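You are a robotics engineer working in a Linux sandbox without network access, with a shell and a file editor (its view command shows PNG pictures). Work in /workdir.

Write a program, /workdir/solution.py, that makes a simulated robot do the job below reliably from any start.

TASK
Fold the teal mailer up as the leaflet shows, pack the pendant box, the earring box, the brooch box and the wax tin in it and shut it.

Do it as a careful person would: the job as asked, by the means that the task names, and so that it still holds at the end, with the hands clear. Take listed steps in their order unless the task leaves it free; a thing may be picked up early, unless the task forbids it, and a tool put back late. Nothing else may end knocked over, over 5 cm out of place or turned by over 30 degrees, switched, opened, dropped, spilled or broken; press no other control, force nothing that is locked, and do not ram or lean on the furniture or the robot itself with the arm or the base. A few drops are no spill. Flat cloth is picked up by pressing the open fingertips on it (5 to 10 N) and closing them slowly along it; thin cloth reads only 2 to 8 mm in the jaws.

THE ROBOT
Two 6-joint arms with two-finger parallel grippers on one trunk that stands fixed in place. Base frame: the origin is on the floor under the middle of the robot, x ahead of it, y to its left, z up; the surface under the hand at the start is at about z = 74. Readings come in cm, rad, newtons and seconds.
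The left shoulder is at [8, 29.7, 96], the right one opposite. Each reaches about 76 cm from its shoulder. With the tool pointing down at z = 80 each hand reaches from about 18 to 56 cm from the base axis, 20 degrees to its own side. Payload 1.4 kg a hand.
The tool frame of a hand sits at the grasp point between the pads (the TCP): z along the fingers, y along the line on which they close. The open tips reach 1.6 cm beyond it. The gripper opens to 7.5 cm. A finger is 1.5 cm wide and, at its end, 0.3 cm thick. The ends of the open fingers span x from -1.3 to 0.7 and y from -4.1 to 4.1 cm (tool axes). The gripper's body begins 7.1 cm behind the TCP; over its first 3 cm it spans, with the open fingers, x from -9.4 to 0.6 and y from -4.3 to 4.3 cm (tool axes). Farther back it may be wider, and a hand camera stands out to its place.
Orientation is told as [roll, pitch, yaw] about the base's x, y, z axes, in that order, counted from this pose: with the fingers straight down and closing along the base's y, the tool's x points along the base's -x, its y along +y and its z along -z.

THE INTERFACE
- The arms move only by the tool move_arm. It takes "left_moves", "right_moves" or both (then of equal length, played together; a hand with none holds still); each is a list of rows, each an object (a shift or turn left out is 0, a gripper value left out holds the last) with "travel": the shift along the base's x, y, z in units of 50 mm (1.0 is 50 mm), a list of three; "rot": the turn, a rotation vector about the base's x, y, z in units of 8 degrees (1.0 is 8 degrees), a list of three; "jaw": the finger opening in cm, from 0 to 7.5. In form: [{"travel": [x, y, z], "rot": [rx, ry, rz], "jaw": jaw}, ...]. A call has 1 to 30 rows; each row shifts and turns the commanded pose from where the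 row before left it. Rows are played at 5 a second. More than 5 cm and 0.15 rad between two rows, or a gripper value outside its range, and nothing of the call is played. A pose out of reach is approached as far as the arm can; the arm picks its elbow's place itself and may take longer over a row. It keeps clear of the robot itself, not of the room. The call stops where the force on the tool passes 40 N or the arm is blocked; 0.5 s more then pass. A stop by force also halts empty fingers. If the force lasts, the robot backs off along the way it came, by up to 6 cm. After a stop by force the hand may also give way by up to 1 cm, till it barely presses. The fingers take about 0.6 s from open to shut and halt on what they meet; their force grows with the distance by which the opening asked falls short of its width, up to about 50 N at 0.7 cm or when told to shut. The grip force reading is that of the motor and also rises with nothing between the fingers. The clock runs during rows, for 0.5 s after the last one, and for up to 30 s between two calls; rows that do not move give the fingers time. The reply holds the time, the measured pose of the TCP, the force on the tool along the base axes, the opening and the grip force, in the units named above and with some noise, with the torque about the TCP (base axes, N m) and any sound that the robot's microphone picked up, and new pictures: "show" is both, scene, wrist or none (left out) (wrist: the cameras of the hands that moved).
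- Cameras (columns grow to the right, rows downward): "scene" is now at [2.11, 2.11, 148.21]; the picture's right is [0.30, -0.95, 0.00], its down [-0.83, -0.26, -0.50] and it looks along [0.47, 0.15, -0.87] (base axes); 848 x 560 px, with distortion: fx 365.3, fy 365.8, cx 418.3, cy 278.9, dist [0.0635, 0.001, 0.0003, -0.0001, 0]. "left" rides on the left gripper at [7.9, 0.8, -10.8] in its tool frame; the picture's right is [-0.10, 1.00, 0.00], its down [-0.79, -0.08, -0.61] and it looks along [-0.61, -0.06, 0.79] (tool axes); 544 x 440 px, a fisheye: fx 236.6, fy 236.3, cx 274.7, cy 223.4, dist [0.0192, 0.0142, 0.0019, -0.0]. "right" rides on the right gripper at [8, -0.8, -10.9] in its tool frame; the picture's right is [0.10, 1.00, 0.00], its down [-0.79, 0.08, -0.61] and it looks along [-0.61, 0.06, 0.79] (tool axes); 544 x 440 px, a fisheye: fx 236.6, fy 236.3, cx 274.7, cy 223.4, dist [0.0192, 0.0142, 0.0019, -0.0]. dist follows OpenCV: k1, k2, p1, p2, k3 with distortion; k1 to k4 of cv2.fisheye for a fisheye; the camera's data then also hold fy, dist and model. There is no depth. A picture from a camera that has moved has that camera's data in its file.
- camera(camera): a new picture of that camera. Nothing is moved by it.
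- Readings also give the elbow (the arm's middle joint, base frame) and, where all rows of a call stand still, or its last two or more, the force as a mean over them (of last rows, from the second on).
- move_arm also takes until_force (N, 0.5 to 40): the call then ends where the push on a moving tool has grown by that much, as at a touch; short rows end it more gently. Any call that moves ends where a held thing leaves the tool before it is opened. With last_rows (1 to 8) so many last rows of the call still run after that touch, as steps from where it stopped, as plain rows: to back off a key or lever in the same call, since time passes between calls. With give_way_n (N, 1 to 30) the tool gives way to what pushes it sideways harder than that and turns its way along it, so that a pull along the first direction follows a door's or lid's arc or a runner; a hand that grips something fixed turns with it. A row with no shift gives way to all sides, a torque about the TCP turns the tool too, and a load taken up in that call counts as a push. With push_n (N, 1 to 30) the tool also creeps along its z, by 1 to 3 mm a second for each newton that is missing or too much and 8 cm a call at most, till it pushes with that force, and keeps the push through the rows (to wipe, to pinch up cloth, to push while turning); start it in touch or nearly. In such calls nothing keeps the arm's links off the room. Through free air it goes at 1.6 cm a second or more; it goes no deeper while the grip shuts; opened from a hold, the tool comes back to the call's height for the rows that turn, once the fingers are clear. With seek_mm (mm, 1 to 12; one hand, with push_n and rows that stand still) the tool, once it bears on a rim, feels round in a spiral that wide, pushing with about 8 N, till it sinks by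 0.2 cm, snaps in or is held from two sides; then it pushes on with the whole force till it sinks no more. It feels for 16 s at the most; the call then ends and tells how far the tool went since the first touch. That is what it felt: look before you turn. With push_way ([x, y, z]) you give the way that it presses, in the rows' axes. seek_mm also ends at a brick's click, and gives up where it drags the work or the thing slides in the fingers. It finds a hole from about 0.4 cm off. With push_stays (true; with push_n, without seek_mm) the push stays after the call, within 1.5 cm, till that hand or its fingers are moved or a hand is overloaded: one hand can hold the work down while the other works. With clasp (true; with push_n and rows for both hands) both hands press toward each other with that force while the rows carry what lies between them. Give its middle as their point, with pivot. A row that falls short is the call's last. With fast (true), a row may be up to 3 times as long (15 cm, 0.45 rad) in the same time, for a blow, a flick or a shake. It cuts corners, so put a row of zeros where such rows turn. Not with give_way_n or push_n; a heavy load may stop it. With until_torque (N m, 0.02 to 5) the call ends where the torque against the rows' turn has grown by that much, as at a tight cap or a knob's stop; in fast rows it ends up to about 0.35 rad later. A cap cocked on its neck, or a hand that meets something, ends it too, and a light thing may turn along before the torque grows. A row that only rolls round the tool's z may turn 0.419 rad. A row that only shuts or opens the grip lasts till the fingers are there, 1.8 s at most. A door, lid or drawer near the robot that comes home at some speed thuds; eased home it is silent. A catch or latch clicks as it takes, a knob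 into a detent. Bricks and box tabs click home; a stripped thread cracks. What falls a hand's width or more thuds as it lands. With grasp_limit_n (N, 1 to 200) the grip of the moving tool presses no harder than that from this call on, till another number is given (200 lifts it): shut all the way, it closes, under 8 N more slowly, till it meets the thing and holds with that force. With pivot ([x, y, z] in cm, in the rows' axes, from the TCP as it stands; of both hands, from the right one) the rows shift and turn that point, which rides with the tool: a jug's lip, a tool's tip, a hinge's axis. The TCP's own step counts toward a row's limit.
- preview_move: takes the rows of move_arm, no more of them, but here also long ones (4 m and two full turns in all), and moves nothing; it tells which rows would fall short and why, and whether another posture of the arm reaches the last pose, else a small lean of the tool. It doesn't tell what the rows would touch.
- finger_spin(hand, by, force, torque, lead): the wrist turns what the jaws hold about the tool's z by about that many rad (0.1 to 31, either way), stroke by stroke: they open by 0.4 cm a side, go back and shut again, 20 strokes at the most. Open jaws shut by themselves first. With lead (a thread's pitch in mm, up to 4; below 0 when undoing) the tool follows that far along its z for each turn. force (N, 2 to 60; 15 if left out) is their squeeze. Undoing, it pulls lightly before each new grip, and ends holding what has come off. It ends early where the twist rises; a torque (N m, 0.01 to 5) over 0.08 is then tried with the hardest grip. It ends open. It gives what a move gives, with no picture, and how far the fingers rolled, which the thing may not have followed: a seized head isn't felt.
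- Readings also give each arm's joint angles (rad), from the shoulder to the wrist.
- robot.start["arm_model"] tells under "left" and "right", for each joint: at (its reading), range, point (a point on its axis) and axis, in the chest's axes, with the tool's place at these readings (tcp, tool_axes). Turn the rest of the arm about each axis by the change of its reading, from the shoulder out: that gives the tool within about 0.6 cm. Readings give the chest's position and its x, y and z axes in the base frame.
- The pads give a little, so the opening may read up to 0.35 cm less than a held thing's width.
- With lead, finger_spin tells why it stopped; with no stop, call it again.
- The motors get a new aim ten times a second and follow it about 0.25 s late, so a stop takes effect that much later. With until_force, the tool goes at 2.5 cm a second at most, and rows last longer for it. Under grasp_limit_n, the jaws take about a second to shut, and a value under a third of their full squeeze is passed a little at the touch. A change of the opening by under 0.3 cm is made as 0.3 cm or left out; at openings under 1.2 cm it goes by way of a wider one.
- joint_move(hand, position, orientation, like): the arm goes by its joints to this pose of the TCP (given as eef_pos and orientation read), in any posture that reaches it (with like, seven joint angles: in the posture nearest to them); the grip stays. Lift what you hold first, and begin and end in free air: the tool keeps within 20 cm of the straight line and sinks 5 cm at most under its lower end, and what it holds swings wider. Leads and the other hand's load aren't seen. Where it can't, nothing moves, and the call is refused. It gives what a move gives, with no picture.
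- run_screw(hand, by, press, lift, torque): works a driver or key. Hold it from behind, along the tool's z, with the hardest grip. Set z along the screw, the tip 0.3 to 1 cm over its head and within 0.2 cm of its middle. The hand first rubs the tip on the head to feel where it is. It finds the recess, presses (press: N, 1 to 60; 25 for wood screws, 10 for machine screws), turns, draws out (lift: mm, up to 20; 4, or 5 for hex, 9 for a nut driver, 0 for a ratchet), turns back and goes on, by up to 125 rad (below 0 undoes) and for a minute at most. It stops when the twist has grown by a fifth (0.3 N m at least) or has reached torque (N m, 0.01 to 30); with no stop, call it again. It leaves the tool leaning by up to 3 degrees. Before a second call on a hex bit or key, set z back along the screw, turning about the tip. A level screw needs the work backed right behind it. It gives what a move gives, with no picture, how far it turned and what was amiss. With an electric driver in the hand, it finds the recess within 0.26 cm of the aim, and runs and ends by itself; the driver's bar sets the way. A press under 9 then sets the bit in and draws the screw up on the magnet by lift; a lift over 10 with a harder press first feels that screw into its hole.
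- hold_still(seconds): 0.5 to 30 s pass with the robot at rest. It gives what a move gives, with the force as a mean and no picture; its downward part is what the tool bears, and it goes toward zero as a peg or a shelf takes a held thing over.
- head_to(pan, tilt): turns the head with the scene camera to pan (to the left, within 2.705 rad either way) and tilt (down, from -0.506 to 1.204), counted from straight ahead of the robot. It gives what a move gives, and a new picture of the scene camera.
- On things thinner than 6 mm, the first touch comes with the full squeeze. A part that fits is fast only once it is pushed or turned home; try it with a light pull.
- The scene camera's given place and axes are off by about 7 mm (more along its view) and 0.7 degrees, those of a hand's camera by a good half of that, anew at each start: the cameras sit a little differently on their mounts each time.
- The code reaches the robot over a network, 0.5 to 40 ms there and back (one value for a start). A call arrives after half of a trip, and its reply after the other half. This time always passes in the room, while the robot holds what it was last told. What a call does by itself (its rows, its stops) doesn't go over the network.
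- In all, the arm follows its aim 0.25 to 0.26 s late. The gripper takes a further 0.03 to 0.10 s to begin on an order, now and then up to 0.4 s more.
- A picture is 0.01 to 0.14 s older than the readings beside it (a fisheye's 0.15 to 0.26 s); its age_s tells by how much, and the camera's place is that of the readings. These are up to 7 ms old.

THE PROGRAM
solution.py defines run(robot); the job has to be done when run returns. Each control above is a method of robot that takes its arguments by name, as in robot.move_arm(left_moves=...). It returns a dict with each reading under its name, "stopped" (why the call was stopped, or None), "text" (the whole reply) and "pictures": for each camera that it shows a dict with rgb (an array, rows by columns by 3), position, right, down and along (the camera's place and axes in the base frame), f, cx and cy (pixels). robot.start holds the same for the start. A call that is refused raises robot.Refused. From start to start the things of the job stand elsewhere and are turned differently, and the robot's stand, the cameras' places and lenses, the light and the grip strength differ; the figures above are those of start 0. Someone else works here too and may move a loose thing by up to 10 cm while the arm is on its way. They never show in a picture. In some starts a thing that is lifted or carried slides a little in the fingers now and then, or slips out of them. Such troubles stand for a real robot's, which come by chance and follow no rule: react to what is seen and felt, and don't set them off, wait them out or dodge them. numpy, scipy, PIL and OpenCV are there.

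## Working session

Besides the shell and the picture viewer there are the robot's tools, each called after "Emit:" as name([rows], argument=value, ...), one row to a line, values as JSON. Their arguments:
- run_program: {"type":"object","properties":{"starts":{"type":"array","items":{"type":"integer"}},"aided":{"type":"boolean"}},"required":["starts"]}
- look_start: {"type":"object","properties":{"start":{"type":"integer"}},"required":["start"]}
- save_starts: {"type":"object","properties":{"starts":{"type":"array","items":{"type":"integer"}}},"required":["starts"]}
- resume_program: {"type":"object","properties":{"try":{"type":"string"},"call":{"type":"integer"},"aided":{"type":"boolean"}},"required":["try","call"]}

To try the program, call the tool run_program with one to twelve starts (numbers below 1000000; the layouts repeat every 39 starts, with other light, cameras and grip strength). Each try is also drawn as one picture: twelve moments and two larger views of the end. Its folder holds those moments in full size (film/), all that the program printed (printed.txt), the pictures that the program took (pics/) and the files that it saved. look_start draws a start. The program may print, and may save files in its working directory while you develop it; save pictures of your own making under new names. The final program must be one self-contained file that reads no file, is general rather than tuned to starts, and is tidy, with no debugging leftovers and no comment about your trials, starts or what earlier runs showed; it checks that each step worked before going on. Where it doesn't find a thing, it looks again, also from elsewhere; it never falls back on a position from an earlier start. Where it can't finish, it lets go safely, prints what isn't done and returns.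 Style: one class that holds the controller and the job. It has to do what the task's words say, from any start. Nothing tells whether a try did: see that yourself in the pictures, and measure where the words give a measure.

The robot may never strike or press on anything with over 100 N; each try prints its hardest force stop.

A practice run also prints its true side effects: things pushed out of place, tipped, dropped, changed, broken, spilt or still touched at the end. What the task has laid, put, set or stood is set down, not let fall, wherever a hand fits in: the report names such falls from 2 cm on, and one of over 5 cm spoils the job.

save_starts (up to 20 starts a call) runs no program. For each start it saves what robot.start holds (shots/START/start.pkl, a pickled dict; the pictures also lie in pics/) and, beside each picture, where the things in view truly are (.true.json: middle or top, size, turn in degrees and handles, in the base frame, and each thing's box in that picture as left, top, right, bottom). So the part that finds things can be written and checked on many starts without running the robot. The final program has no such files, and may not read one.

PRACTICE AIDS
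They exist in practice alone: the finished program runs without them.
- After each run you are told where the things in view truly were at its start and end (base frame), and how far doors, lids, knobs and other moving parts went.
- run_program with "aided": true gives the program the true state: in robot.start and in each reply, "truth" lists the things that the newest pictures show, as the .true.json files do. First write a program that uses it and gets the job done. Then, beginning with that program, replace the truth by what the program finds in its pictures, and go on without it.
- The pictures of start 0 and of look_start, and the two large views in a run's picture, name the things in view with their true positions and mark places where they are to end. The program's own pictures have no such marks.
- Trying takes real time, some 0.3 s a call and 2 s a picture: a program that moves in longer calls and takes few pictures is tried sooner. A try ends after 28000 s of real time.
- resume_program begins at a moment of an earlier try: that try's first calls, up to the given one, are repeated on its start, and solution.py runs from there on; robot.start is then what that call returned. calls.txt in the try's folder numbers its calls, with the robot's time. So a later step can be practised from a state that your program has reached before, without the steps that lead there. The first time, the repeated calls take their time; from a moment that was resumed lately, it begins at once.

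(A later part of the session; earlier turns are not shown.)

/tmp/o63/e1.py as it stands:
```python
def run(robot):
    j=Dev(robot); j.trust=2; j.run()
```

```bash
cd /workdir/dev; cat p7_pack.py p8_shut.py p9_main.py; cat devtail.py e1.py mk.sh mkr.sh lg.sh
```

```text
    # ---- moving the things ----

    @staticmethod
    def span(name, turn):
        """A thing's width between jaws that head that far off its long side."""
        length, width, _ = THINGS[name]
        return length if abs(sin(turn)) > 0.7 else width

    @staticmethod
    def clasp(spot, grip, height, jaw=None):
        """The pose with the jaws across a thing at a spot, with that thing so far off the table.

        A grip is the hand's heading from the thing's long side, its pitch, and how far the fingertips stay before the middle.
        """
        turn, pitch, before = grip
        rot, origin = frame(np.add(spot, [0, 0, turn]))
        axes = rot @ lean(0, pitch)
        return origin + rot @ [-before, 0, height + 0.4] - axes @ lowest(axes), axes, jaw, FREE

    def can_grip(self, hand, name, spot, grip, bend=0.55):
        obstacles = np.vstack([self.obstacles(name), self.raised(self.place)])
        return all(self.can_reach(hand, self.clasp(spot, grip, height, self.span(name, grip[0]) + 2), obstacles, 0.6, bend)
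                   for height in (0, 3))

    def packing_grip(self, name, spot):
        """The hand and the grip with which a thing can go from a spot straight into its slot, or None."""
        hand = 'left' if spot[1] > 0 else 'right'
        for turn in np.array([0, -30, 30]) - spot[2] if name == 'wax tin' else (90, -90):
            grip = (turn, *SLOTS[name][2:])
            if cos(spot[2] + turn) > 0.5 and self.can_grip(hand, name, spot, grip):
                return hand, grip
        return None

    def elbow_room(self):
        """The outline of the table's part that the mailer and the hands still need."""
        goal = self.goal()
        way = wrap(goal - self.place)
        points = [card_points(self.angles, self.place + k * way) for k in np.linspace(0, 1, 6)]
        wide = 18 if all(map(self.stands, SIDE)) else 23
        points += [grid(x + np.array([-8, 8]), y + np.array([-wide, wide])).reshape(-1, 3) for x, y, _ in (goal, BENCH)]
        return cv2.convexHull(np.vstack(points)[:, :2].astype(np.float32))

    def is_ready(self, name, spot, room, margin=3.0):
        """Whether a thing at a spot is out of the way, and handy for packing."""
        return (spot[0] < 55 and cv2.pointPolygonTest(room, tuple(map(float, spot[:2])), True) < -margin
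                and self.packing_grip(name, spot) is not None)

    def free_spots(self, name, hand):
        """Spots on the hand's side where a thing would be ready, and would leave the others so; the handiest first."""
        room, was = self.elbow_room(), self.things[name]
        others = [other for other, spot in self.things.items() if other != name and self.is_ready(other, spot, room)]
        best = (BENCH[0] + 2.5 * SLOTS[name][0], 31)
        for x, y in sorted(product(range(28, 54, 2), range(27, 47, 2)), key=lambda point: np.hypot(*np.subtract(point, best))):
            spot = np.array([x, y * SIDE[hand], 90.0])
            if x > self.table[0] + 4.5 and all(np.hypot(*(spot - at)[:2]) > 8.5 for other, at in self.things.items() if other != name):
                self.things[name] = spot
                fits = self.is_ready(name, spot, room, 5) and all(self.is_ready(other, self.things[other], room) for other in others)
                self.things[name] = was
                if fits:
                    yield spot

    def pick(self, hand, name, grip):
        """Looks at a thing from close by, takes it and lifts it a little."""
        was, width = self.things[name], self.span(name, grip[0])
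        over = self.above(hand, *self.clasp(was, grip, 0)[:2], 8)[0]
        self.travel(hand, (*over[:2], min(7.5, width + 2.2), FREE), 8)
        self.wait(0.5)
        spot = self.find_thing(self.snap(hand), name, was, 3)
        if spot is None or np.hypot(*(spot - was)[:2]) > 1.5:
            if not self.is_doubted(was, 1):
                self.doubted.append(was)
                raise Trouble(f'the {name} is not where it was')
            spot = was.copy()
        spot[2] = was[2] if name == 'wax tin' else was[2] + (spot[2] - was[2] + 45) % 90 - 45
        self.follow(hand, [self.clasp(spot, grip, 3)], 1.5)
        self.follow(hand, [self.clasp(spot, grip, 0)], 0.8)
        self.follow(hand, [self.clasp(spot, grip, 0, 0)] * 6, grasp_limit_n=18)
        if abs(self.reading[f'{hand}_finger_gap'] - width) > 0.7:
            raise Trouble(f'the jaws missed the {name}')
        self.load = hand, self.clasp(spot, grip, 0)
        self.follow(hand, [self.clasp(spot, grip, 3.3)])

    def set_down(self, hand, name, spot, grip, floor=0.0):
        self.follow(hand, [self.clasp(spot, grip, floor - 0.05)], 0.8)
        self.load, self.things[name] = None, spot
        jaw = self.reading[f'{hand}_finger_gap'] + 0.9
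        self.follow(hand, [self.clasp(spot, grip, floor, jaw)] * 3 + [self.clasp(spot, grip, 3)], 1.2, grasp_limit_n=200)

    def is_open(self, start, goal):
        """Whether a thing can be carried low from one spot to another, past the mailer's walls."""
        walls = self.raised(self.place)
        gaps = cKDTree(walls[walls[:, 2] > TABLE + 2, :2]).query(np.linspace(start, goal, 20)[:, :2])[0]
        return gaps.min() > min(gaps[0], 7) - 0.3

    def ways_aside(self, name):
        """Hands and grips that can take a thing to a spot where it is ready for packing, and those spots."""
        spot = self.things[name]
        for hand in sorted(SIDE, key=lambda hand: -SIDE[hand] * spot[1]):
            away = spot[:2] - self.arm[hand]['point'][0][:2]
            ahead = np.degrees(np.arctan2(away[1], away[0])) - spot[2]
            turns = (ahead + np.array([0, -30, 30, -60, 60, -90, 90]) if name == 'wax tin'
                     else sorted((0, 90, 180, 270), key=lambda turn: -cos(turn - ahead)))
            short = 0.3 if name == 'wax tin' else 1.2       # a round thing is squeezed out of jaws that stay short of its middle
            choices = product(((0.9, 0), (0.7, 0.75 * short), (0.5, short), (0.33, short)), (0, -10, 10, -20, 20), turns, (20, 30, 10, 38, 0, 44, 48, 51, -15, -30))
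            grips = list(islice((grip for (bend, before), twist, turn, pitch in choices
                                 if self.can_grip(hand, name, spot, grip := (turn + twist, pitch, before), bend)), 6))
            goals = islice((goal for goal in self.free_spots(name, hand) if self.is_open(spot, goal)), 6)
            for goal, grip, swing in product(goals, grips, (0, -35, 35, 180, 145, 215)):
                goal = np.r_[goal[:2], swing - grip[0] if name == 'wax tin' else swing + 90]
                if (abs(wrap(goal[2] - spot[2])) < 140 and abs(wrap(goal[2] + grip[0])) < 95
                        and self.packing_grip(name, goal) and self.can_grip(hand, name, goal, grip)):
                    yield name, hand, grip, goal

    def set_aside(self, name, hand, grip, goal):
        self.pick(hand, name, grip)
        self.follow(hand, [self.clasp(goal, grip, 3.3)], 2)
        self.set_down(hand, name, goal, grip)

    def pack(self, name):
        """Carries a thing over the side wall and sets it down in its slot."""
        if not self.packing_grip(name, self.things[name]):
            raise Trouble(f'no hand gets at the {name}')
        hand, grip = self.packing_grip(name, self.things[name])
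        self.pick(hand, name, grip)
        u, v = SLOTS[name][:2]
        rot, origin = frame(self.place)
        gate, over, slot = (np.r_[(origin + rot @ [*point, 0])[:2], self.place[2] - grip[0]]
                            for point in ((-3, 20 * SIDE[hand]), (u - 0.6, v), (u, v)))
        self.follow(hand, [self.clasp(at, grip, height) for at, height in ((gate, 3.3), (gate, 8), (over, 8), (slot, 4))], 2)
        self.set_down(hand, name, slot, grip, CARD)
        self.follow(hand, [self.clasp(over, grip, 7), self.clasp(gate, grip, 7)], 2)

    # ---- shutting ----

    def fold_wing(self, hand):
        """Folds a wing of the lid far in, so that it will enter the side wall."""
        wing = f'{hand} wing'
        rot, shift = fold(self.angles)['lid']

        def pressed(angle, force=1.2, reach=3.2):
            along, across = np.array([0, cos(angle), sin(angle)]), np.array([0, -sin(angle), cos(angle)])
            late = np.interp(angle, [30, 120], [0, 1])
            return (rot @ ([14.6, 7.72, 0.15] + reach * along - 0.3 * across) + shift, lean(50, 20 + 2 * late, -105 - 10 * late),
                    0, force * rot @ across * np.interp(angle, [0, 20], [0, 1]))

        self.hold_side(OTHER[hand])
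        self.reach(hand, *pressed(-15, 0, 7.5)[:3], 9)
        self.sweep(hand, pressed, [-25, 0, 20, 40, 60, 80, 100, 120, 135, 160], step=0.8)
        self.wait(5)
        self.sweep(hand, lambda angle: pressed(angle, 0), [120, 100, 65])
        self.angles[wing] = 85
        self.stroke(hand, [(pressed(65)[0] + [0, 5, 1], pressed(65)[1])], 2)

    def bend_tuck(self, hand):
        """Clamps the tuck flap and turns it forward on the upright lid."""
        def clamped(angle, jaw=0, down=0, spare=1.7, lid=0):
            along = np.array([-sin(lid), 0, cos(lid)])
            point = [5.15, 1, 5.46] + 9.96 * along + spare * np.array([-sin(angle), 0, cos(angle)])
            return point, ry(-angle) @ lean(30, 0, -90), jaw, -down * along

        lid = self.angles['lid'] + self.angles['back'] - 90
        self.reach(hand, *clamped(lid + 10, 5, 0, 6.5, lid)[:3], 22)
        self.stroke(hand, [clamped(lid + 5, 5, lid=lid)], 1.2)
        self.stroke(hand, [clamped(lid + 5, lid=lid)] * 6, grasp_limit_n=25)
        self.sweep(hand, lambda angle: clamped(angle, 0, 3, lid=-angle / 20), [20, 40, 60, 80])
        self.wait(4)
        self.sweep(hand, clamped, [65, 48])
        self.stroke(hand, [clamped(48, 3)] * 3 + [clamped(48, 3, 0, 6.5)], 1.5, grasp_limit_n=200)
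        self.angles['tuck'] = 45

    def close_lid(self, hand):
        """With one finger on the lid and one on the tuck flap, brings the flap in behind the front wall."""
        def cornered(lid, pitch, depth=1.6, gap=2.6, down=0):
            along, across = np.array([-sin(lid), 0, cos(lid)]), np.array([-cos(lid), 0, -sin(lid)])
            point = [5.15, 2, 5.46] + (9.96 - depth) * along - 0.15 * across
            return self.to_base(hand, point, ry(-pitch) @ lean(30, 0, -90), gap, [0, 0, -down], [0.7, gap / 2, 1.6])

        self.travel(hand, cornered(0, 5, -4.5), 22)
        for depth in (-2, -1, 0, 1, 1.6):
            self.follow(hand, [cornered(0, 3, depth, down=np.interp(depth, [-2, 0], [0, 2.5]))], 0.6)
            self.angles['tuck'] = 90 + np.degrees(np.arctan2(depth, 2.6))
        for lid in (15, 30, 45, 58, 65, 70):
            self.angles['lid'] = lid
            self.follow(hand, [cornered(lid, 3 + 0.8 * lid, down=2)], 0.7)
        self.angles['tuck'] = 100
        self.follow(hand, [cornered(72, 35, down=1.5), cornered(75, 15, down=1.5), cornered(76, 15, gap=5, down=1.5)], 0.7)
        for lid, down in ((82, 2), (90, 3), (92, 6)):
            self.angles.update(lid=lid, tuck=90)
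            self.follow(hand, [cornered(lid, 12, gap=5, down=down)], 0.5)
        self.wait(6)

    # ---- the job ----

    def steps(self):
        """The steps in their order: what is to be done, whether it is, how often it may be tried, and how."""
        angles = self.angles
        if not self.packed:
            yield 'find the things', len(self.things) == len(THINGS), 6, self.search
            room = self.elbow_room()
            astray = [name for name, spot in self.things.items() if not (self.inside(spot) or self.is_ready(name, spot, room))]
            move = next((move for name in astray for move in self.ways_aside(name)), None)
            yield 'lay the things ready', move is None, 16, lambda: self.set_aside(*move)
        if angles['front'] < 60:
            yield 'push the mailer into place', self.lies_well(), 60, self.shove
        lifter = max(SIDE, key=self.lid_room(self.place).get)
        if angles['back'] < 12:
            lifter = self.prised or lifter
            prised = angles[f'{lifter} wing'] > 8 and self.tries['prise up a wing'] > self.tries['lift the lid']
            yield 'prise up a wing', prised, 8, lambda: self.prise(lifter)
        start = max(0, angles['back'] - 14)
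        yield 'lift the lid', angles['back'] > 30, 5, lambda: self.raise_back(lifter, start, 86, 44)
        yield 'raise the back wall', angles['back'] > 62, 4, lambda: self.raise_back(lifter, start, 154, 78)
        yield 'raise the front wall', angles['front'] > 62, 5, lambda: self.raise_front('left')
        if angles['lid'] < 50:
            yield 'draw the mailer into place', self.lies_well(), 25, self.drag
        for hand, wall in product(SIDE, ('back', 'front')):
            ear = f'{hand} {wall} ear'
            yield f'fold the {ear} in', self.stands(hand) or angles[ear] > 68, 4, lambda: self.fold_ear(hand, wall)
        for hand in self.prised, OTHER[self.prised]:    # once the back wall is upright, the bent wing is in its side's way
            yield f'lift the {hand} wall', angles[f'{hand} outer'] > 27, 4, lambda: self.lift_side(hand)
            yield f'crease the {hand} wall', angles[f'{hand} top'] + angles[f'{hand} inner'] > 40, 4, lambda: self.crease_side(hand)
            yield f'roll the {hand} wall in', self.stands(hand), 4, lambda: self.roll_side(hand)
            yield f'press the {hand} tab home', hand in self.pressed, 4, lambda: self.press_ridge(hand)
        self.boxed = True
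        if not self.packed:
            for name in SLOTS:
                yield f'pack the {name}', self.inside(self.things[name]), 5, lambda: self.pack(name)
            self.packed = True
        if angles['lid'] < 50:
            for hand in SIDE:
                yield f'fold the {hand} wing in', angles[f'{hand} wing'] > 75, 4, lambda: self.fold_wing(hand)
            yield 'bend the tuck flap', angles['tuck'] > 35, 4, lambda: self.bend_tuck('left')
        yield 'shut the lid', angles['back'] + angles['lid'] > 175, 4, lambda: self.close_lid('left')

    def withdraw(self):
        """Puts back what is still carried, lets go and parks the hands."""
        for _ in range(3):
            try:
                if self.load:
                    self.travel(*self.load, 7)
                    self.load = None
                for hand in self.mover, OTHER[self.mover]:
                    self.park(hand)
                return
            except Trouble:
                continue
        raise Trouble('the hands cannot get clear')

    def set_up(self):
        """Finds the flat mailer, the flaws of the arms and the cameras, and the free part of the table."""
        for pan, tilt in ((0, 1.05), (0, 1.05), (0.25, 0.95), (-0.25, 0.95)):
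            self.reading = self.robot.head_to(pan=pan, tilt=tilt)
            self.withdraw()
            if self.calibrate():
                self.survey(self.snap())
                return self.look()
        raise Trouble('it is not in sight')

    def attempt(self, what, action):
        """Tries a step once, and looks at what has come of it."""
        self.round = self.tries[what]
        self.tries[what] += 1
        try:
            action()
        except Trouble as trouble:
            print(f'While trying to {what}: {trouble}.')
        self.withdraw()
        self.look()

    def run(self):
        what = 'find the flat mailer'
        try:
            if self.table is None:
                self.set_up()
            while step := next((step for step in self.steps() if not step[1]), None):
                what, _, limit, action = step
                if self.tries[what] >= limit:
                    raise Trouble(f'{limit} tries have failed')
                self.attempt(what, action)
        except Trouble as trouble:
            print(f'Not done: {what}, and all that follows it ({trouble}).')
            with suppress(Trouble):
                self.withdraw()
        else:
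            print('The mailer is folded, packed and shut.')


def run(robot):
    Job(robot).run()

import pickle, time, traceback
np.set_printoptions(precision=2, suppress=True, linewidth=200)
SHORT={'front wall':'front','back wall':'back','lid':'lid','tuck flap':'tuck'}
for _h in SIDE:
    for _a,_b in (('front ear',)*2,('back ear',)*2,('outer wall','outer'),('wall top','top'),('inner wall','inner'),('lid wing','wing')): SHORT[f'{_h} {_a}']=f'{_h} {_b}'
LOGF=open('log.txt','w',buffering=1)
def log(*a): print(*a,file=LOGF)
short=lambda k:k.replace('left ','L').replace('right ','R').replace(' ear','E')
class Spy:
    def __init__(s,rb): s.rb=rb; s.start=rb.start; s.Refused=rb.Refused; s.n=0; s.T={}; s.fresh=set(); s.see(rb.start)
    def see(s,r):
        if 'truth' in r:
            s.fresh=set()
            for t in r['truth']:
                k=t['name'].replace('teal mailer ',''); k=SHORT.get(k,k); s.T[k]=t; s.fresh.add(k)
            if 'back' not in s.fresh and {'lid','teal mailer'}<=s.fresh:
                m=s.T['teal mailer']; d=rz(-m['yaw']-90)@np.subtract(s.T['lid']['centre'],m['centre']); l=s.T['lid']['now']
                s.T['back']=dict(now=round(np.degrees(np.arctan2(d[2],d[0]-5.15)-np.arctan2(4.98*sin(l),5.32+4.98*cos(l))),1),fake=1); s.fresh.add('back')
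            ears=[s.T[k]['centre'][2]-74.15 for k in('left front ear','right front ear') if k in s.fresh]
            if 'front' not in s.fresh and ears and max(ears)<2.3:
                s.T['front']=dict(now=round(np.degrees(np.arcsin(max(ears)/2.75)),1),fake=1); s.fresh.add('front')
    def __getattr__(s,k):
        f=getattr(s.rb,k)
        def g(**kw):
            r=f(**kw); s.n+=1; s.see(r)
            ex=[l[:150] for l in r['text'].split('\n') if l and not l.startswith(('stops so far','t:','left_','right_','chest','head','left joints','right joints'))] if k!='camera' else []
            if ex or r['stopped']:
                st=[x.name for x in traceback.extract_stack() if x.name not in('g','play','follow','stroke','<lambda>','attempt','run')]
                log(f'  [{s.n}]',st[-1],*(ex or [r['stopped']]),r['left_force'],r['right_force'])
            return r
        return g
class Dev(Job):
    trust=False; trace=False; stop_at=None; traced=()
    def __init__(s,robot,state=None):
        spy=Spy(robot); Job.__init__(s,spy); s.k=0; s.last={}
        if state:
            d=pickle.load(open('/workdir/runs/'+state+'.pkl','rb')); spy.n=d.pop('n'); spy.T.update(d.pop('T',{})); s.__dict__.update(d)
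            for h in SIDE:
                was=s.read_pose(h); keep=s.reading; s.reading=robot.start; now=s.read_pose(h); s.reading=keep
                if np.linalg.norm(now[0]-was[0])>.3: log('aim shifted',h,(now[0]-was[0]).round(1)); s.aim[h]=(s.aim[h][0]+now[0]-was[0],now[1]@was[1].T@s.aim[h][1])
            s.reading=robot.start
    def state(s):
        d={k:v for k,v in s.__dict__.items() if k not in('robot','fit','pics','union','trust','trace','traced','stop_at') and not callable(v)}; d['n']=s.robot.n; d['T']=dict(s.robot.T)
        d['reading']={k:v for k,v in s.reading.items() if k not in('pictures','truth')}; return d
    def save(s,name): pickle.dump(s.state(),open(name+'.pkl','wb'))
    def A(s,*names):
        T=s.robot.T; return ' '.join(f"{short(k)}={T[k]['now']}" for k in names if k in s.robot.fresh)
    def tplace(s,fresh=None):
        T=s.robot.T; fresh=fresh or s.robot.fresh; m=T['teal mailer']; ang={k:T[k]['now'] for k in PANELS if k in T and 'now' in T[k]}; poses=fold(ang)
        A=[[0,0]];B=[m['centre'][:2]]
        C={'front':(-7.82,0),'back':(7.81,0),'lid':(15.45,0),'tuck':(22.76,0),**{f'{h} {n}':(u,v*g) for h,g in SIDE.items() for n,u,v in(('outer',0,11.48),('top',0,14.47),('inner',0,17.4))}}
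        for k,c in C.items():
            if k in fresh and 'fake' not in T[k] and PANELS[k][0] in fresh|{'floor'}: A.append((poses[k][0]@[*c,.15]+poses[k][1])[:2]); B.append(T[k]['centre'][:2])
        A=np.array(A);B=np.array(B); a=A-A.mean(0); b=B-B.mean(0)
        yaw=np.degrees(np.arctan2((a[:,0]*b[:,1]-a[:,1]*b[:,0]).sum(),(a*b).sum())) if len(A)>2 else m['yaw']+90
        return np.r_[m['centre'][:2],yaw]
    def note(s,h):
        if s.trace==2: Job.snap(s)
        T=s.robot.T; seen=s.__dict__.setdefault('seen',{})
        ch=[k for k in PANELS if k in s.robot.fresh and 'now' in T[k] and abs(T[k]['now']-seen.get(k,0))>1.5]
        for k in ch: seen[k]=T[k]['now']
        pl=()
        if 'teal mailer' in T:
            m=T['teal mailer']; pl=(*m['centre'][:2],m['yaw']+90); old=s.__dict__.get('pl',(0,0,0)); pl=s.__dict__.update(pl=pl) or pl if np.abs(np.subtract(pl,old)*[1,1,.15]).max()>.25 else ()
        st=[x for x in traceback.extract_stack() if x.name not in('note','play','follow','stroke','sweep','reach')][-1]
        log(f"    [{s.robot.n}] t{s.reading["t"]:.1f} {st.name[:9]} {h[0]} {s.where(h).round(1)} g{s.reading[h+'_finger_gap']:.1f}/{s.reading[h+'_gripper_force']:.0f} F{np.round(s.reading[h+'_force'])}",s.A(*ch),*pl)
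    def snap(s,cam='scene'):
        p=Job.snap(s,cam); s.__dict__.setdefault('pics',[]).append(p); s.__dict__.setdefault('union',set()).update(s.robot.fresh); s.pics=s.pics[-3:]
        return p
    def pack_pics(s,pics): return [{k:(cv2.imencode('.png',v)[1] if k=='rgb' else v) for k,v in p.items() if k not in('teal','wood','card','balanced')} for p in pics]
    def find_thing(s,p,name,near=(50,0),within=70):
        r=Job.find_thing(s,p,name,near,within)
        if within<10:
            t=s.robot.T.get(name); tr=None if t is None else np.r_[t['centre'][:2],t['yaw']]+s.off
            pickle.dump(dict(s.state(),pics=s.pack_pics([p]),name=name,near=near,got=r,true=tr),open(f'pick{s.k:02}.pkl','wb'))
            log('  wrist',name,'was',near.round(1),'got',r if r is None else r.round(1),'true',tr if tr is None else tr.round(1))
        return r
    def look(s):
        s.union=set(); before=s.state(); before.update(place=s.place.copy(),angles=dict(s.angles),backdrop=dict(s.backdrop)); t=time.process_time(); err=None
        if s.trust==2:
            s.wait(0.5); [s.evidence(s.snap(c)) for c in('scene',*SIDE)]; s.misfit=0
        else:
            try: Job.look(s)
            except Trouble as e: err=e
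        T=s.robot.T; U=s.union; tr={k:T[k]['now'] for k in CREASES if k in U}; tp=None; o=''
        if 'teal mailer' in U:
            tp=s.tplace(U)
            if 'off' not in s.__dict__: s.off=wrap(s.place-tp)
            tp=tp+s.off; o=f' err {wrap(s.place-tp).round(1)}'
        things={k:np.r_[T[k]['centre'][:2],T[k]['yaw']]+s.off for k in THINGS if k in U}
        rec=dict(before,pics=s.pack_pics(s.pics),true_angles=tr,true_place=tp,true_things=things,T=dict(T),got=(s.place.copy(),dict(s.angles),dict(s.things)))
        pickle.dump(rec,open(f'rec{s.k:02}.pkl','wb'))
        ch=[k for k in CREASES if abs(tr.get(k,s.angles[k])-s.last.get(k,0))>2.5]
        for k in ch: s.last[k]=tr.get(k,s.angles[k])
        o+=' | '+' '.join(f'{short(k)}={s.last[k]:.0f}'+'?'*(k not in tr) for k in ch)
        if s.trust!=2:
            bad=[f'{short(k)} {s.angles[k]:.0f}/{tr[k]:.0f}' for k in tr if abs(tr[k]-s.angles[k])>5]
            if not s.packed:
                bad+=[f'{k[:4]} none' for k in THINGS if k not in s.things]
                bad+=[f'{k[:4]} {d.round(1)}' for k in things if k in s.things for d in [np.r_[(s.things[k]-things[k])[:2],((s.things[k]-things[k])[2]+90)%180-90 if k!='wax tin' else 0]] if (np.abs(d)>[.6,.6,8]).any()]
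            if bad: o+=' | BAD '+', '.join(bad)
            o+=f' | fit {s.misfit:.3f} cpu {time.process_time()-t:.0f}'+(' FAILED' if err else '')
        if s.trust:
            s.place=tp; s.angles={**(before['angles'] if s.trust==2 else s.angles),**tr}; s.things.update(things)
        elif err: raise err
        s.save(f's{s.k:02}')
        log(f'   [{s.robot.n}] t{s.reading["t"]:.0f} P{s.place.round(1)}'+o)
    def attempt(s,what,action):
        if s.stop_at and s.stop_at in what: raise Trouble('stop here')
        s.k+=1; log(f'{s.k} {what}'+f' #{s.tries[what]}'*(s.tries[what]>0))
        def act():
            try: action()
            except Trouble as e:
                log('  TROUBLE',str(e)[:110],' > '.join(f'{x.name}:{x.lineno}' for x in traceback.extract_tb(e.__traceback__)[2:5])); raise
        s.trace=2*any(k in what for k in s.traced); Job.attempt(s,what,act)
    def play(s,paths,**o):
        try: Job.play(s,paths,**o)
        finally:
            if s.trace and s.place is not None: s.note(next(iter(paths)))

def guarded(f):
    def run(robot):
        try: f(robot)
        except Trouble as e:
            tb=traceback.extract_tb(e.__traceback__); print('TROUBLE',str(e)[:90],' > '.join(f'{x.name}:{x.lineno}' for x in tb[1:]))
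    return run
def run(robot):
    j=Dev(robot); j.trust=0; j.traced=(); j.run()
#!/bin/sh
cd /workdir/dev; cat p[0-9]_*.py > job.py; (cat job.py devtail.py $1; echo; echo "run=guarded(run)") > ../solution.py; python -c "compile(open('/workdir/solution.py').read(),'s','exec')"
#!/bin/bash
# ./mkr.sh 067_start17/s26 [extra python]
cat > e2.py <<EOF
def run(robot):
    j=Dev(robot,'$1'); j.trust=0; j.traced=(); ${2:-pass}; j.run()
EOF
./mk.sh e2.py
#!/bin/bash
# compact log:  ./lg.sh 073_start56 [from]
python - "$@" <<'P'
import sys,re
L=open(f'/workdir/runs/{sys.argv[1]}/log.txt').read(); a=int(sys.argv[2]) if len(sys.argv)>2 else 0; b=int(sys.argv[3]) if len(sys.argv)>3 else 999
for blk in re.split(r'\n(?=\d+ [a-z])',L):
    k=re.match(r'\d+',blk); k=int(k[0]) if k else 0
    if not a<=k<=b: continue
    s=' '.join(blk.split()); s=re.sub(r',? (pend|earr|broo|wax) +\[[^\]]*\]','',s); s=re.sub(r'\| BAD \|','|',s); s=re.sub(r' cpu \d+| t\d+|the |mailer into place|\|','',s); s=re.sub(r'seat_tab heard: click \[.*?\] \[.*?\]','click',s)
    s=re.sub(r'err \[[^\]]*\] ','',s) if '-e' not in sys.argv else s
    print(re.sub(r' +',' ',s.replace('[ ','['))[:260])
P
```

```bash
cd /workdir/dev; ./mk.sh e1.py; cat alldry.py | head -30; timeout 500 python dry.py 17 2>&1 | tail -5
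```

```text
import os; os.environ['OMP_NUM_THREADS']=os.environ['OPENBLAS_NUM_THREADS']='1'
from dry import *
import io,contextlib,multiprocessing as mp
FINE=int(sys.argv[1]); STOP=sys.argv[2]
def one(n):
    j=Dry(n); j.verbose=False; j.fine=FINE; f=io.StringIO(); att=j.attempt
    def attempt(what,action):
        if STOP in what: raise Trouble('stop here')
        att(what,action)
    j.attempt=attempt
    with contextlib.redirect_stdout(f):
        try: j.park('left'); j.park('right'); j.run()
        except Exception as e: print('CRASH',traceback.format_exc()[-400:])
    open(f'/tmp/dry{n}.txt','w').write('\n'.join(l for l,_ in j.lines))
    end=f.getvalue().strip(); T=j.tries; seen=[]
    for l,b in j.lines:
        if b and l not in seen: seen.append(l)
    return f"{n}: aside {T['lay the things ready']} push {T['push the mailer into place']} {'' if 'stop here' in end or 'is folded' in end else end}"+''.join('\n    '+l[:200] for l in seen[:4])
if __name__=='__main__':
    with mp.Pool(2) as p:
        for r in p.imap(one,[int(a) for a in sys.argv[3:]] or range(39)): print(r,flush=True)
fold the right wing in 
bend the tuck flap 
shut the lid 
The mailer is folded, packed and shut.
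sim s 882.9
```

Emit:
run_program(starts=[95,88,47,73], aided=true)

```text
start 95: the program ran to its end; ended at 1650 s after 762 calls; force stops 1, the hardest at 43 N; side effects: none; picture: runs/076_start95/film.png
truly, at the start (base frame, cm): teal mailer middle [28.9, 11.1, 74.1], turned -119.0 degrees; pendant box middle [22.5, 32.2, 74.9], turned 115.0 degrees; teal mailer inside top [29.2, 10.9, 74.3], turned -119.0 degrees; earring box middle [42.9, -29.2, 74.9], turned -37.0 degrees; brooch box middle [32.9, -21.6, 74.9], turned 106.0 degrees; wax tin middle [29.9, 33.5, 74.8], turned -177.0 degrees; teal mailer left outer wall middle [34.4, 21.2, 74.1], turned to -0.0 degrees (shut 90.0, open 0.0); teal mailer left wall top middle [35.8, 23.9, 74.1], turned to -0.0 degrees (shut 90.0, open 0.0); teal mailer left inner wall middle [37.2, 26.4, 74.1], turned to -0.0 degrees (shut 90.0, open 0.0); teal mailer left front ear middle [27.3, 24.2, 74.1], turned to -0.0 degrees (shut 90.0, open 0.0); teal mailer left back ear middle [40.7, 16.9, 74.1], turned to 0.0 degrees (shut 90.0, open 0.0); teal mailer front wall middle [22.1, 14.9, 74.1], turned to 0.0 degrees (shut 90.0, open 0.0); teal mailer right back ear middle [30.5, -1.9, 74.1], turned to 0.0 degrees (shut 90.0, open 0.0); teal mailer right wall top middle [22.0, -1.6, 74.1], turned to -0.0 degrees (shut 90.0, open 0.0); teal mailer right inner wall middle [20.6, -4.1, 74.1], turned to -0.0 degrees (shut 90.0, open 0.0); teal mailer right outer wall middle [23.4, 1.0, 74.1], turned to -0.0 degrees (shut 90.0, open 0.0)
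truly, at the end (base frame, cm): teal mailer middle [45.9, 4.9, 74.1], turned -95.0 degrees; pendant box middle [48.0, 7.2, 75.2], turned -94.0 degrees; teal mailer inside top [46.3, 4.8, 74.3], turned -95.0 degrees; earring box middle [47.3, 0.7, 75.2], turned -96.0 degrees; brooch box middle [43.8, 7.8, 75.2], turned 87.0 degrees; wax tin middle [42.7, 0.9, 75.1], turned 172.0 degrees; teal mailer left lid wing middle [46.3, 12.6, 80.8], turned to 88.7 degrees (shut 90.0, open 0.0); teal mailer left wall top middle [46.6, 13.4, 79.5], turned to 90.3 degrees (shut 90.0, open 0.0); teal mailer tuck flap middle [40.5, 5.3, 85.1], turned to 37.7 degrees (shut 90.0, open 0.0); teal mailer left outer wall middle [46.6, 13.7, 76.8], turned to 89.5 degrees (shut 90.0, open 0.0); teal mailer left inner wall middle [46.6, 13.0, 76.9], turned to 88.9 degrees (shut 90.0, open 0.0); teal mailer front wall middle [40.8, 5.3, 76.8], turned to 90.9 degrees (shut 90.0, open 0.0); teal mailer lid middle [46.9, 4.8, 82.3], turned to 53.5 degrees (shut 90.0, open 0.0); teal mailer right wall top middle [45.2, -3.6, 79.5], turned to 89.2 degrees (shut 90.0, open 0.0); teal mailer right lid wing middle [45.1, -2.8, 80.8], turned to 90.3 degrees (shut 90.0, open 0.0); teal mailer back wall middle [51.0, 4.5, 76.8], turned to 91.2 degrees (shut 90.0, open 0.0)
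truly, parts that move: teal mailer left outer wall turns from 90 (shut) to 0 (open) degrees: -0 at the start, -0 to 90.5 on the way, 89.5 at the end; teal mailer left wall top turns from 90 (shut) to 0 (open) degrees: -0 at the start, -0 to 99.2 on the way, 90.3 at the end; teal mailer left inner wall turns from 90 (shut) to 0 (open) degrees: -0 at the start, -0 to 112.2 on the way, 88.9 at the end; teal mailer left front ear turns from 90 (shut) to 0 (open) degrees: -0 at the start, -12 to 139.7 on the way, 89.4 at the end; teal mailer left back ear turns from 90 (shut) to 0 (open) degrees: 0 at the start, -7.1 to 137.4 on the way, 89.4 at the end; teal mailer front wall turns from 90 (shut) to 0 (open) degrees: 0 at the start, -0.1 to 140.4 on the way, 90.9 at the end; teal mailer right back ear turns from 90 (shut) to 0 (open) degrees: 0 at the start, -1.2 to 130.5 on the way, 89.4 at the end; teal mailer right wall top turns from 90 (shut) to 0 (open) degrees: -0 at the start, -0.1 to 94.2 on the way, 89.2 at the end
While trying to fold the left front ear in: a move was cut short (stopped in row 19 (left hand): the force on the tool passed its limit at 43 N (the readings are from after the stop); the commanded pose is now the measured one).
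Not done: shut the lid, and all that follows it (4 tries have failed).

start 88: the program ran to its end; ended at 1406 s after 619 calls; force stops 0; side effects: none; picture: runs/076_start88/film.png
truly, at the start (base frame, cm): teal mailer middle [33.6, 9.9, 74.1], turned 158.0 degrees; pendant box middle [53.7, 29.0, 74.9], turned -126.0 degrees; teal mailer inside top [33.4, 9.5, 74.3], turned 158.0 degrees; earring box middle [46.3, -23.9, 74.9], turned 99.0 degrees; brooch box middle [48.8, -12.9, 74.9], turned 111.0 degrees; wax tin middle [44.8, 27.0, 74.8], turned 160.0 degrees; teal mailer left lid wing middle [36.7, -8.1, 74.1], turned to 0.0 degrees (shut 90.0, open 0.0); teal mailer lid middle [27.8, -4.4, 74.1], turned to -0.0 degrees (shut 90.0, open 0.0); teal mailer tuck flap middle [25.1, -11.2, 74.1], turned to -0.0 degrees (shut 90.0, open 0.0); teal mailer left back ear middle [40.7, -1.2, 74.1], turned to 0.0 degrees (shut 90.0, open 0.0); teal mailer back wall middle [30.7, 2.6, 74.1], turned to -0.0 degrees (shut 90.0, open 0.0); teal mailer right lid wing middle [18.9, -0.9, 74.1], turned to 0.0 degrees (shut 90.0, open 0.0); teal mailer left outer wall middle [44.3, 5.6, 74.1], turned to -0.0 degrees (shut 90.0, open 0.0); teal mailer left wall top middle [47.0, 4.5, 74.1], turned to -0.0 degrees (shut 90.0, open 0.0); teal mailer right back ear middle [20.8, 6.8, 74.1], turned to 0.0 degrees (shut 90.0, open 0.0); teal mailer left inner wall middle [49.7, 3.4, 74.1], turned to -0.0 degrees (shut 90.0, open 0.0)
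truly, at the end (base frame, cm): teal mailer left wall top middle [44.3, 8.9, 79.4], turned to 91.5 degrees (shut 90.0, open 0.0); teal mailer right wall top middle [44.2, -8.1, 79.4], turned to 93.0 degrees (shut 90.0, open 0.0); teal mailer left outer wall middle [44.3, 9.3, 76.8], turned to 89.5 degrees (shut 90.0, open 0.0); teal mailer left inner wall middle [44.3, 8.5, 76.9], turned to 87.7 degrees (shut 90.0, open 0.0); teal mailer left lid wing middle [44.3, 8.1, 77.3], turned to 88.8 degrees (shut 90.0, open 0.0); teal mailer right outer wall middle [44.2, -8.4, 76.8], turned to 89.5 degrees (shut 90.0, open 0.0); teal mailer right inner wall middle [44.2, -7.7, 76.8], turned to 86.3 degrees (shut 90.0, open 0.0); teal mailer right lid wing middle [44.2, -7.3, 77.3], turned to 88.8 degrees (shut 90.0, open 0.0); teal mailer front wall middle [39.0, 0.4, 76.8], turned to 89.1 degrees (shut 90.0, open 0.0); teal mailer tuck flap middle [39.3, 0.4, 76.7], turned to 88.3 degrees (shut 90.0, open 0.0); teal mailer lid middle [44.3, 0.4, 79.2], turned to 91.3 degrees (shut 90.0, open 0.0); teal mailer back wall middle [49.3, 0.4, 76.8], turned to 91.4 degrees (shut 90.0, open 0.0)
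truly, parts that move: teal mailer left lid wing turns from 90 (shut) to 0 (open) degrees: 0 at the start, 0 to 151.4 on the way, 88.8 at the end; teal mailer lid turns from 90 (shut) to 0 (open) degrees: -0 at the start, -1.3 to 91.3 on the way, 91.3 at the end; teal mailer tuck flap turns from 90 (shut) to 0 (open) degrees: -0 at the start, -1.8 to 120.6 on the way, 88.3 at the end; teal mailer left back ear turns from 90 (shut) to 0 (open) degrees: 0 at the start, -1.2 to 130.2 on the way, 89.4 at the end; teal mailer back wall turns from 90 (shut) to 0 (open) degrees: -0 at the start, -0.2 to 91.5 on the way, 91.4 at the end; teal mailer right lid wing turns from 90 (shut) to 0 (open) degrees: 0 at the start, 0 to 145.4 on the way, 88.8 at the end; teal mailer left outer wall turns from 90 (shut) to 0 (open) degrees: -0 at the start, -0 to 90 on the way, 89.5 at the end; teal mailer left wall top turns from 90 (shut) to 0 (open) degrees: -0 at the start, -0.1 to 98 on the way, 91.5 at the end
The mailer is folded, packed and shut.

start 47: the program ran to its end; ended at 1169 s after 540 calls; force stops 0; side effects: none; picture: runs/076_start47/film.png
truly, at the start (base frame, cm): teal mailer middle [29.8, 1.1, 74.1], turned -126.0 degrees; pendant box middle [50.1, 24.3, 74.9], turned 38.0 degrees; teal mailer inside top [30.1, 0.9, 74.3], turned -126.0 degrees; earring box middle [48.2, -23.7, 74.9], turned -55.0 degrees; brooch box middle [35.7, -31.8, 74.9], turned 101.0 degrees; wax tin middle [53.9, 13.6, 74.8], turned 103.0 degrees; teal mailer right lid wing middle [36.5, -15.8, 74.1], turned to 0.0 degrees (shut 90.0, open 0.0); teal mailer left inner wall middle [40.1, 15.1, 74.1], turned to -0.0 degrees (shut 90.0, open 0.0); teal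 mailer left wall top middle [38.3, 12.8, 74.1], turned to -0.0 degrees (shut 90.0, open 0.0); teal mailer left front ear middle [29.9, 14.3, 74.1], turned to -0.0 degrees (shut 90.0, open 0.0); teal mailer left outer wall middle [36.6, 10.4, 74.1], turned to -0.0 degrees (shut 90.0, open 0.0); teal mailer right back ear middle [29.6, -12.0, 74.1], turned to 0.0 degrees (shut 90.0, open 0.0); teal mailer lid middle [42.2, -8.0, 74.1], turned to -0.0 degrees (shut 90.0, open 0.0); teal mailer left back ear middle [42.3, 5.2, 74.1], turned to 0.0 degrees (shut 90.0, open 0.0); teal mailer tuck flap middle [48.0, -12.3, 74.1], turned to -0.0 degrees (shut 90.0, open 0.0); teal mailer back wall middle [36.0, -3.5, 74.1], turned to -0.0 degrees (shut 90.0, open 0.0)
truly, at the end (base frame, cm): teal mailer right wall top middle [42.5, -8.3, 79.4], turned to 90.7 degrees (shut 90.0, open 0.0); teal mailer left wall top middle [42.3, 8.7, 79.4], turned to 92.2 degrees (shut 90.0, open 0.0); teal mailer right outer wall middle [42.6, -8.7, 76.8], turned to 89.5 degrees (shut 90.0, open 0.0); teal mailer left outer wall middle [42.3, 9.1, 76.8], turned to 89.5 degrees (shut 90.0, open 0.0); teal mailer right inner wall middle [42.5, -7.9, 76.9], turned to 88.5 degrees (shut 90.0, open 0.0); teal mailer left inner wall middle [42.3, 8.3, 76.9], turned to 87.0 degrees (shut 90.0, open 0.0); teal mailer left lid wing middle [42.4, 7.9, 77.3], turned to 88.8 degrees (shut 90.0, open 0.0); teal mailer front wall middle [37.2, 0.1, 76.8], turned to 89.1 degrees (shut 90.0, open 0.0); teal mailer tuck flap middle [37.5, 0.1, 76.7], turned to 88.2 degrees (shut 90.0, open 0.0); teal mailer lid middle [42.5, 0.2, 79.2], turned to 91.3 degrees (shut 90.0, open 0.0); teal mailer back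 wall middle [47.5, 0.3, 76.8], turned to 91.3 degrees (shut 90.0, open 0.0)
truly, parts that move: teal mailer right lid wing turns from 90 (shut) to 0 (open) degrees: 0 at the start, 0 to 152.6 on the way, 88.8 at the end; teal mailer left inner wall turns from 90 (shut) to 0 (open) degrees: -0 at the start, -0 to 111.9 on the way, 87 at the end; teal mailer left wall top turns from 90 (shut) to 0 (open) degrees: -0 at the start, -0 to 99.1 on the way, 92.2 at the end; teal mailer left front ear turns from 90 (shut) to 0 (open) degrees: -0 at the start, -15.6 to 135.1 on the way, 89.4 at the end; teal mailer left outer wall turns from 90 (shut) to 0 (open) degrees: -0 at the start, -0 to 90.5 on the way, 89.5 at the end; teal mailer right back ear turns from 90 (shut) to 0 (open) degrees: 0 at the start, -7.1 to 134.1 on the way, 89.4 at the end; teal mailer lid turns from 90 (shut) to 0 (open) degrees: -0 at the start, -3.6 to 91.3 on the way, 91.3 at the end; teal mailer left back ear turns from 90 (shut) to 0 (open) degrees: 0 at the start, -1.1 to 137.4 on the way, 89.4 at the end
The mailer is folded, packed and shut.

start 73: the program ran to its end; ended at 1648 s after 769 calls; force stops 0; side effects: none; picture: runs/076_start73/film.png
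truly, at the start (base frame, cm): teal mailer middle [51.0, -19.0, 74.1], turned 46.0 degrees; pendant box middle [58.0, 4.2, 74.9], turned -121.0 degrees; teal mailer inside top [50.7, -18.7, 74.3], turned 46.0 degrees; earring box middle [69.3, -38.7, 74.9], turned 33.0 degrees; brooch box middle [73.9, -16.8, 74.9], turned 121.0 degrees; wax tin middle [45.9, 11.7, 74.8], turned 162.0 degrees; teal mailer left back ear middle [38.0, -21.4, 74.1], turned to 0.0 degrees (shut 90.0, open 0.0); teal mailer left lid wing middle [33.2, -15.1, 74.1], turned to 0.0 degrees (shut 90.0, open 0.0); teal mailer left inner wall middle [38.9, -31.5, 74.1], turned to 0.0 degrees (shut 90.0, open 0.0); teal mailer left wall top middle [40.9, -29.4, 74.1], turned to -0.0 degrees (shut 90.0, open 0.0); teal mailer left outer wall middle [43.0, -27.2, 74.1], turned to -0.0 degrees (shut 90.0, open 0.0); teal mailer back wall middle [45.4, -13.5, 74.1], turned to -0.0 degrees (shut 90.0, open 0.0); teal mailer lid middle [39.9, -8.2, 74.1], turned to -0.0 degrees (shut 90.0, open 0.0); teal mailer left front ear middle [49.1, -32.0, 74.1], turned to -0.0 degrees (shut 90.0, open 0.0); teal mailer tuck flap middle [34.6, -3.2, 74.1], turned to -0.0 degrees (shut 90.0, open 0.0); teal mailer front wall middle [56.6, -24.4, 74.1], turned to 0.0 degrees (shut 90.0, open 0.0)
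truly, at the end (base frame, cm): teal mailer middle [64.2, -1.9, 74.1], turned -88.0 degrees; pendant box middle [65.6, 1.2, 75.2], turned -91.0 degrees; teal mailer inside top [64.6, -1.9, 74.3], turned -88.0 degrees; earring box middle [65.9, -5.4, 75.2], turned 91.0 degrees; brooch box middle [61.3, 2.0, 75.2], turned 91.0 degrees; wax tin middle [61.2, -5.7, 75.1], turned 173.0 degrees
truly, parts that move: teal mailer left back ear turns from 90 (shut) to 0 (open) degrees: 0 at the start, -1.2 to 135.1 on the way, 89.4 at the end; teal mailer left lid wing turns from 90 (shut) to 0 (open) degrees: 0 at the start, 0 to 153.9 on the way, 89.3 at the end; teal mailer left inner wall turns from 90 (shut) to 0 (open) degrees: 0 at the start, 0 to 111.8 on the way, 88.1 at the end; teal mailer left wall top turns from 90 (shut) to 0 (open) degrees: -0 at the start, -0 to 95 on the way, 91.1 at the end; teal mailer left outer wall turns from 90 (shut) to 0 (open) degrees: -0 at the start, -0 to 90.4 on the way, 89.5 at the end; teal mailer back wall turns from 90 (shut) to 0 (open) degrees: -0 at the start, -0.1 to 91.2 on the way, 91 at the end; teal mailer lid turns from 90 (shut) to 0 (open) degrees: -0 at the start, -3.8 to 83.9 on the way, 50 at the end; teal mailer left front ear turns from 90 (shut) to 0 (open) degrees: -0 at the start, -9 to 132.3 on the way, 89.4 at the end
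While trying to lay the things ready: the jaws missed the wax tin.
While trying to shut the lid: the left hand cannot reach over [68.  0. 96.].
While trying to draw the mailer into place: the right hand cannot reach [59. -5. 78.].
While trying to draw the mailer into place: the right hand cannot reach [59. -5. 78.].
While trying to draw the mailer into place: the right hand cannot reach [59. -5. 78.].
While trying to draw the mailer into place: the right hand cannot reach [59. -5. 78.].
While trying to draw the mailer into place: the right hand cannot reach [59. -5. 78.].
While trying to draw the mailer into place: the right hand cannot reach [59. -5. 78.].
While trying to draw the mailer into place: the right hand cannot reach [59. -5. 78.].
While trying to draw the mailer into place: the right hand cannot reach [59. -5. 78.].
While trying to draw the mailer into place: the right hand cannot reach [59. -5. 78.].
While trying to draw the mailer into place: the right hand cannot reach [59. -5. 78.].
While trying to draw the mailer into place: the right hand cannot reach [59. -5. 78.].
While trying to draw the mailer into place: the right hand cannot reach [59. -5. 78.].
While trying to draw the mailer into place: the right hand cannot reach [59. -5. 78.].
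While trying to draw the mailer into place: the right hand cannot reach [59. -5. 78.].
While trying to draw the mailer into place: the right hand cannot reach [59. -5. 78.].
While trying to draw the mailer into place: the right hand cannot reach [59. -5. 78.].
While trying to draw the mailer into place: the right hand cannot reach [59. -5. 78.].
Not done: draw the mailer into place, and all that follows it (25 tries have failed).
```

```bash
cd /workdir/dev; ./lg.sh 076_start95 | tail -32 | cut -c1-230; echo; ./lg.sh 076_start73 | grep -n -A12 "fold left wing" | cut -c1-260
```

```text
18 fold left front ear in #1 [267] P[43.2 -0.8 -3. ] front=78? LfrontE=81 fit 0.037
19 fold right back ear in [281] P[43.2 -0.8 -3. ] back=72? RbackE=76 fit 0.037
20 fold right front ear in [295] P[43.2 -0.8 -3. ] RfrontE=79 fit 0.037
21 lift right wall [311] P[43.7 -0.5 -3.8] Router=46 fit 0.038
22 draw #1 [320] P[42.4 -0.2 -0.8] front=74? lid=1? Lwing=0 BAD Rinner 8/1 fit 0.034
23 crease right wall [339] P[42.3 -0.2 -0.9] Router=31 Rtop=52 BAD Rtop 46/52, Rinner 8/1 fit 0.036
24 roll right wall in [359] click [365] P[41.5 -0.9 -1.4] front=88? back=89? RfrontE=89 RbackE=89? Router=90 Rtop=81 Rinner=98 Rwing=6 BAD Rtop 90/81, Rinner 90/98 fit 0.032
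25 press right tab home [373] P[41.4 -0.8 -1.5] RfrontE=92? Rtop=94 Rinner=85 BAD Rinner 91/85 fit 0.031
26 lift left wall [389] P[41.2 -1. -2. ] LfrontE=85 RfrontE=90? LbackE=84 Louter=48 BAD Linner 7/1, Rinner 91/85 fit 0.032
27 crease left wall [408] P[40.7 -1.2 -3.7] Louter=41 Ltop=53 BAD Rinner 93/86 fit 0.033
28 roll left wall in [450] P[41.1 -1.9 -5.6] LfrontE=89 LbackE=89 Louter=89 Ltop=72 Linner=101 BAD Ltop 94/72, Linner 90/101 fit 0.032
29 draw #2 [459] P[41.9 -0.1 -0.8] LfrontE=85 RfrontE=85? LbackE=85 Louter=52 Ltop=54 Linner=65 BAD LfrontE 96/85, LbackE 78/85, Ltop 75/54, Linner 43/65 fit 0.037
30 roll left wall in #1 [483] click [489] P[42. -1. -1.] LfrontE=89 LbackE=89 Louter=90 Ltop=80 Rtop=91 Linner=100 Rinner=88 BAD Ltop 96/80, Rtop 98/91, Linner 90/100 fit 0.035
31 press left tab home [497] P[42. -1. -0.9] Ltop=93 Linner=86 BAD Rtop 98/91 fit 0.036
32 pack pendant box wrist pendant box was [47.8 30.7 65.1] got [47.8 30.7 63.6] true [48.4 30. -116.1] [513] P[42. -1. -0.9] BAD Rtop 98/91 fit 0.046
33 pack earring box wrist earring box was [48.2 -30.9 89.6] got [47.7 -30.9 91. ] true [46.5 -31.4 -90.1] [529] P[43.7 -0.9 0.7] BAD Rtop 98/91 fit 0.049
34 draw #3 [538] P[42.8 -0.3 -0.5] BAD Rtop 98/91 fit 0.046
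35 pack brooch box wrist brooch box was [38.3 -30.9 89.6] got [37.8 -30.9 90.6] true [36.6 -31. 89.9] [554] P[43.6 -0.2 -0.7] BAD Rtop 98/91 fit 0.048
36 draw #4 [563] P[42.9 -0. -0.3] BAD Rtop 98/91 fit 0.045
37 pack wax tin wrist wax tin was [39.9 35.1 -12.3] got [40. 35.2 -81.9] true [40.7 34.6 173.9] [579] P[42.9 -0. -0.4] BAD Rtop 98/91 fit 0.046
38 fold left wing in [593] P[43. -1.5 -0.7] back=93? lid=5? BAD Rtop 98/91 fit 0.053
39 fold left wing in #1 [607] P[43.6 -3.1 -5.3] Lwing=55 BAD Rtop 98/91 fit 0.051
40 draw #5 [616] P[42. -0.1 -0.9] BAD Rtop 98/91 fit 0.046
41 fold left wing in #2 [630] P[42. -0.5 -1.9] back=90? Lwing=90 BAD Rtop 98/90 fit 0.045
42 fold right wing in [644] P[41.9 -0.9 -2.6] Ltop=91 Linner=88 Rwing=91 BAD Ltop 96/91, Rtop 98/90 fit 0.047
43 bend tuck flap [656] P[44.2 -1.1 -4.1] lid=9? tuck=39 BAD Ltop 96/91, Rtop 98/90 fit 0.061
44 draw #6 [665] P[42. -0.2 -1. ] BAD Ltop 96/91, Rtop 98/90 fit 0.053
45 shut lid [687] P[44.7 -0. -4.4] front=91 back=93? lid=49? BAD Ltop 96/90, Rtop 98/90, Lwing 96/89 fit 0.083
46 draw #7 [696] P[46.9 6.4 -11.4] back=90 lid=52 BAD Ltop 96/90, Rtop 98/89, Lwing 96/89, Rwing 96/90 fit 0.074
47 shut lid #1 [718] P[46.4 6.6 -7.2] BAD Ltop 96/90, Rtop 98/89, Lwing 95/89 fit 0.099
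48 shut lid #2 [740] P[46.4 6.5 -5.5] BAD Ltop 96/90, Rtop 98/89, Lwing 96/89 fit 0.098
49 shut lid #3 [762] P[46.3 6.4 -2.9] BAD Ltop 96/90, Rtop 98/89, Lwing 98/89 fit 0.098

42:41 fold left wing in [581] P[42.6 0.5 -1.8] Lwing=90 BAD Ltop 98/92 fit 0.022
43-42 fold right wing in [595] P[43.1 1.3 -0.1] Ltop=92 Linner=88 Rwing=84 BAD Ltop 98/92 fit 0.025
44-43 bend tuck flap [607] P[43.8 1.2 0.4] tuck=45 Rtop=92 BAD Ltop 98/92 fit 0.025
45-44 draw #1 [616] P[42.5 0.2 0.9] back=91? BAD Ltop 98/91 fit 0.022
46-45 shut lid [638] P[46.3 -0.5 -2.1] back=94? lid=45? tuck=53 Rwing=88 BAD Ltop 98/91, Lwing 96/90, Rwing 96/88 fit 0.028
47-46 draw #2 [647] P[49.4 5.9 -10.5] back=91 lid=48 Rinner=89? BAD Ltop 98/91, Lwing 95/90 fit 0.032
48-47 draw #3 [656] P[52.5 0. -4.7] BAD Ltop 98/91, Lwing 99/89, Rwing 99/88 fit 0.030
49-48 draw #4 [665] P[55.1 -5.5 3.5] BAD Ltop 98/91, Lwing 98/89, Rwing 101/88 fit 0.028
50-49 draw #5 [674] P[58.2 -1.8 4.1] back=94? BAD Ltop 98/91, Lwing 99/89, Rwing 101/88 fit 0.026
51-50 draw #6 [683] P[60.9 2.2 5.1] Rtop=96? Rwing=92? BAD Ltop 98/91, Lwing 95/89 fit 0.030
52-51 draw #7 [697] P[64.4 -1.9 2.6] lid=51? Ltop=98? Lwing=99? fit 0.034
53-52 shut lid #1 TROUBLE left hand cannot reach over [68. 0. 96.] close_lid:1421 > travel:509 > above:502 [701] P[64.4 -1.9 2.3] fit 0.074
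54-53 draw #8 TROUBLE right hand cannot reach [59. -5. 78.] hold_front:973 > travel:510 > line:450 [705] P[64.4 -1.9 2.2] fit 0.073
```

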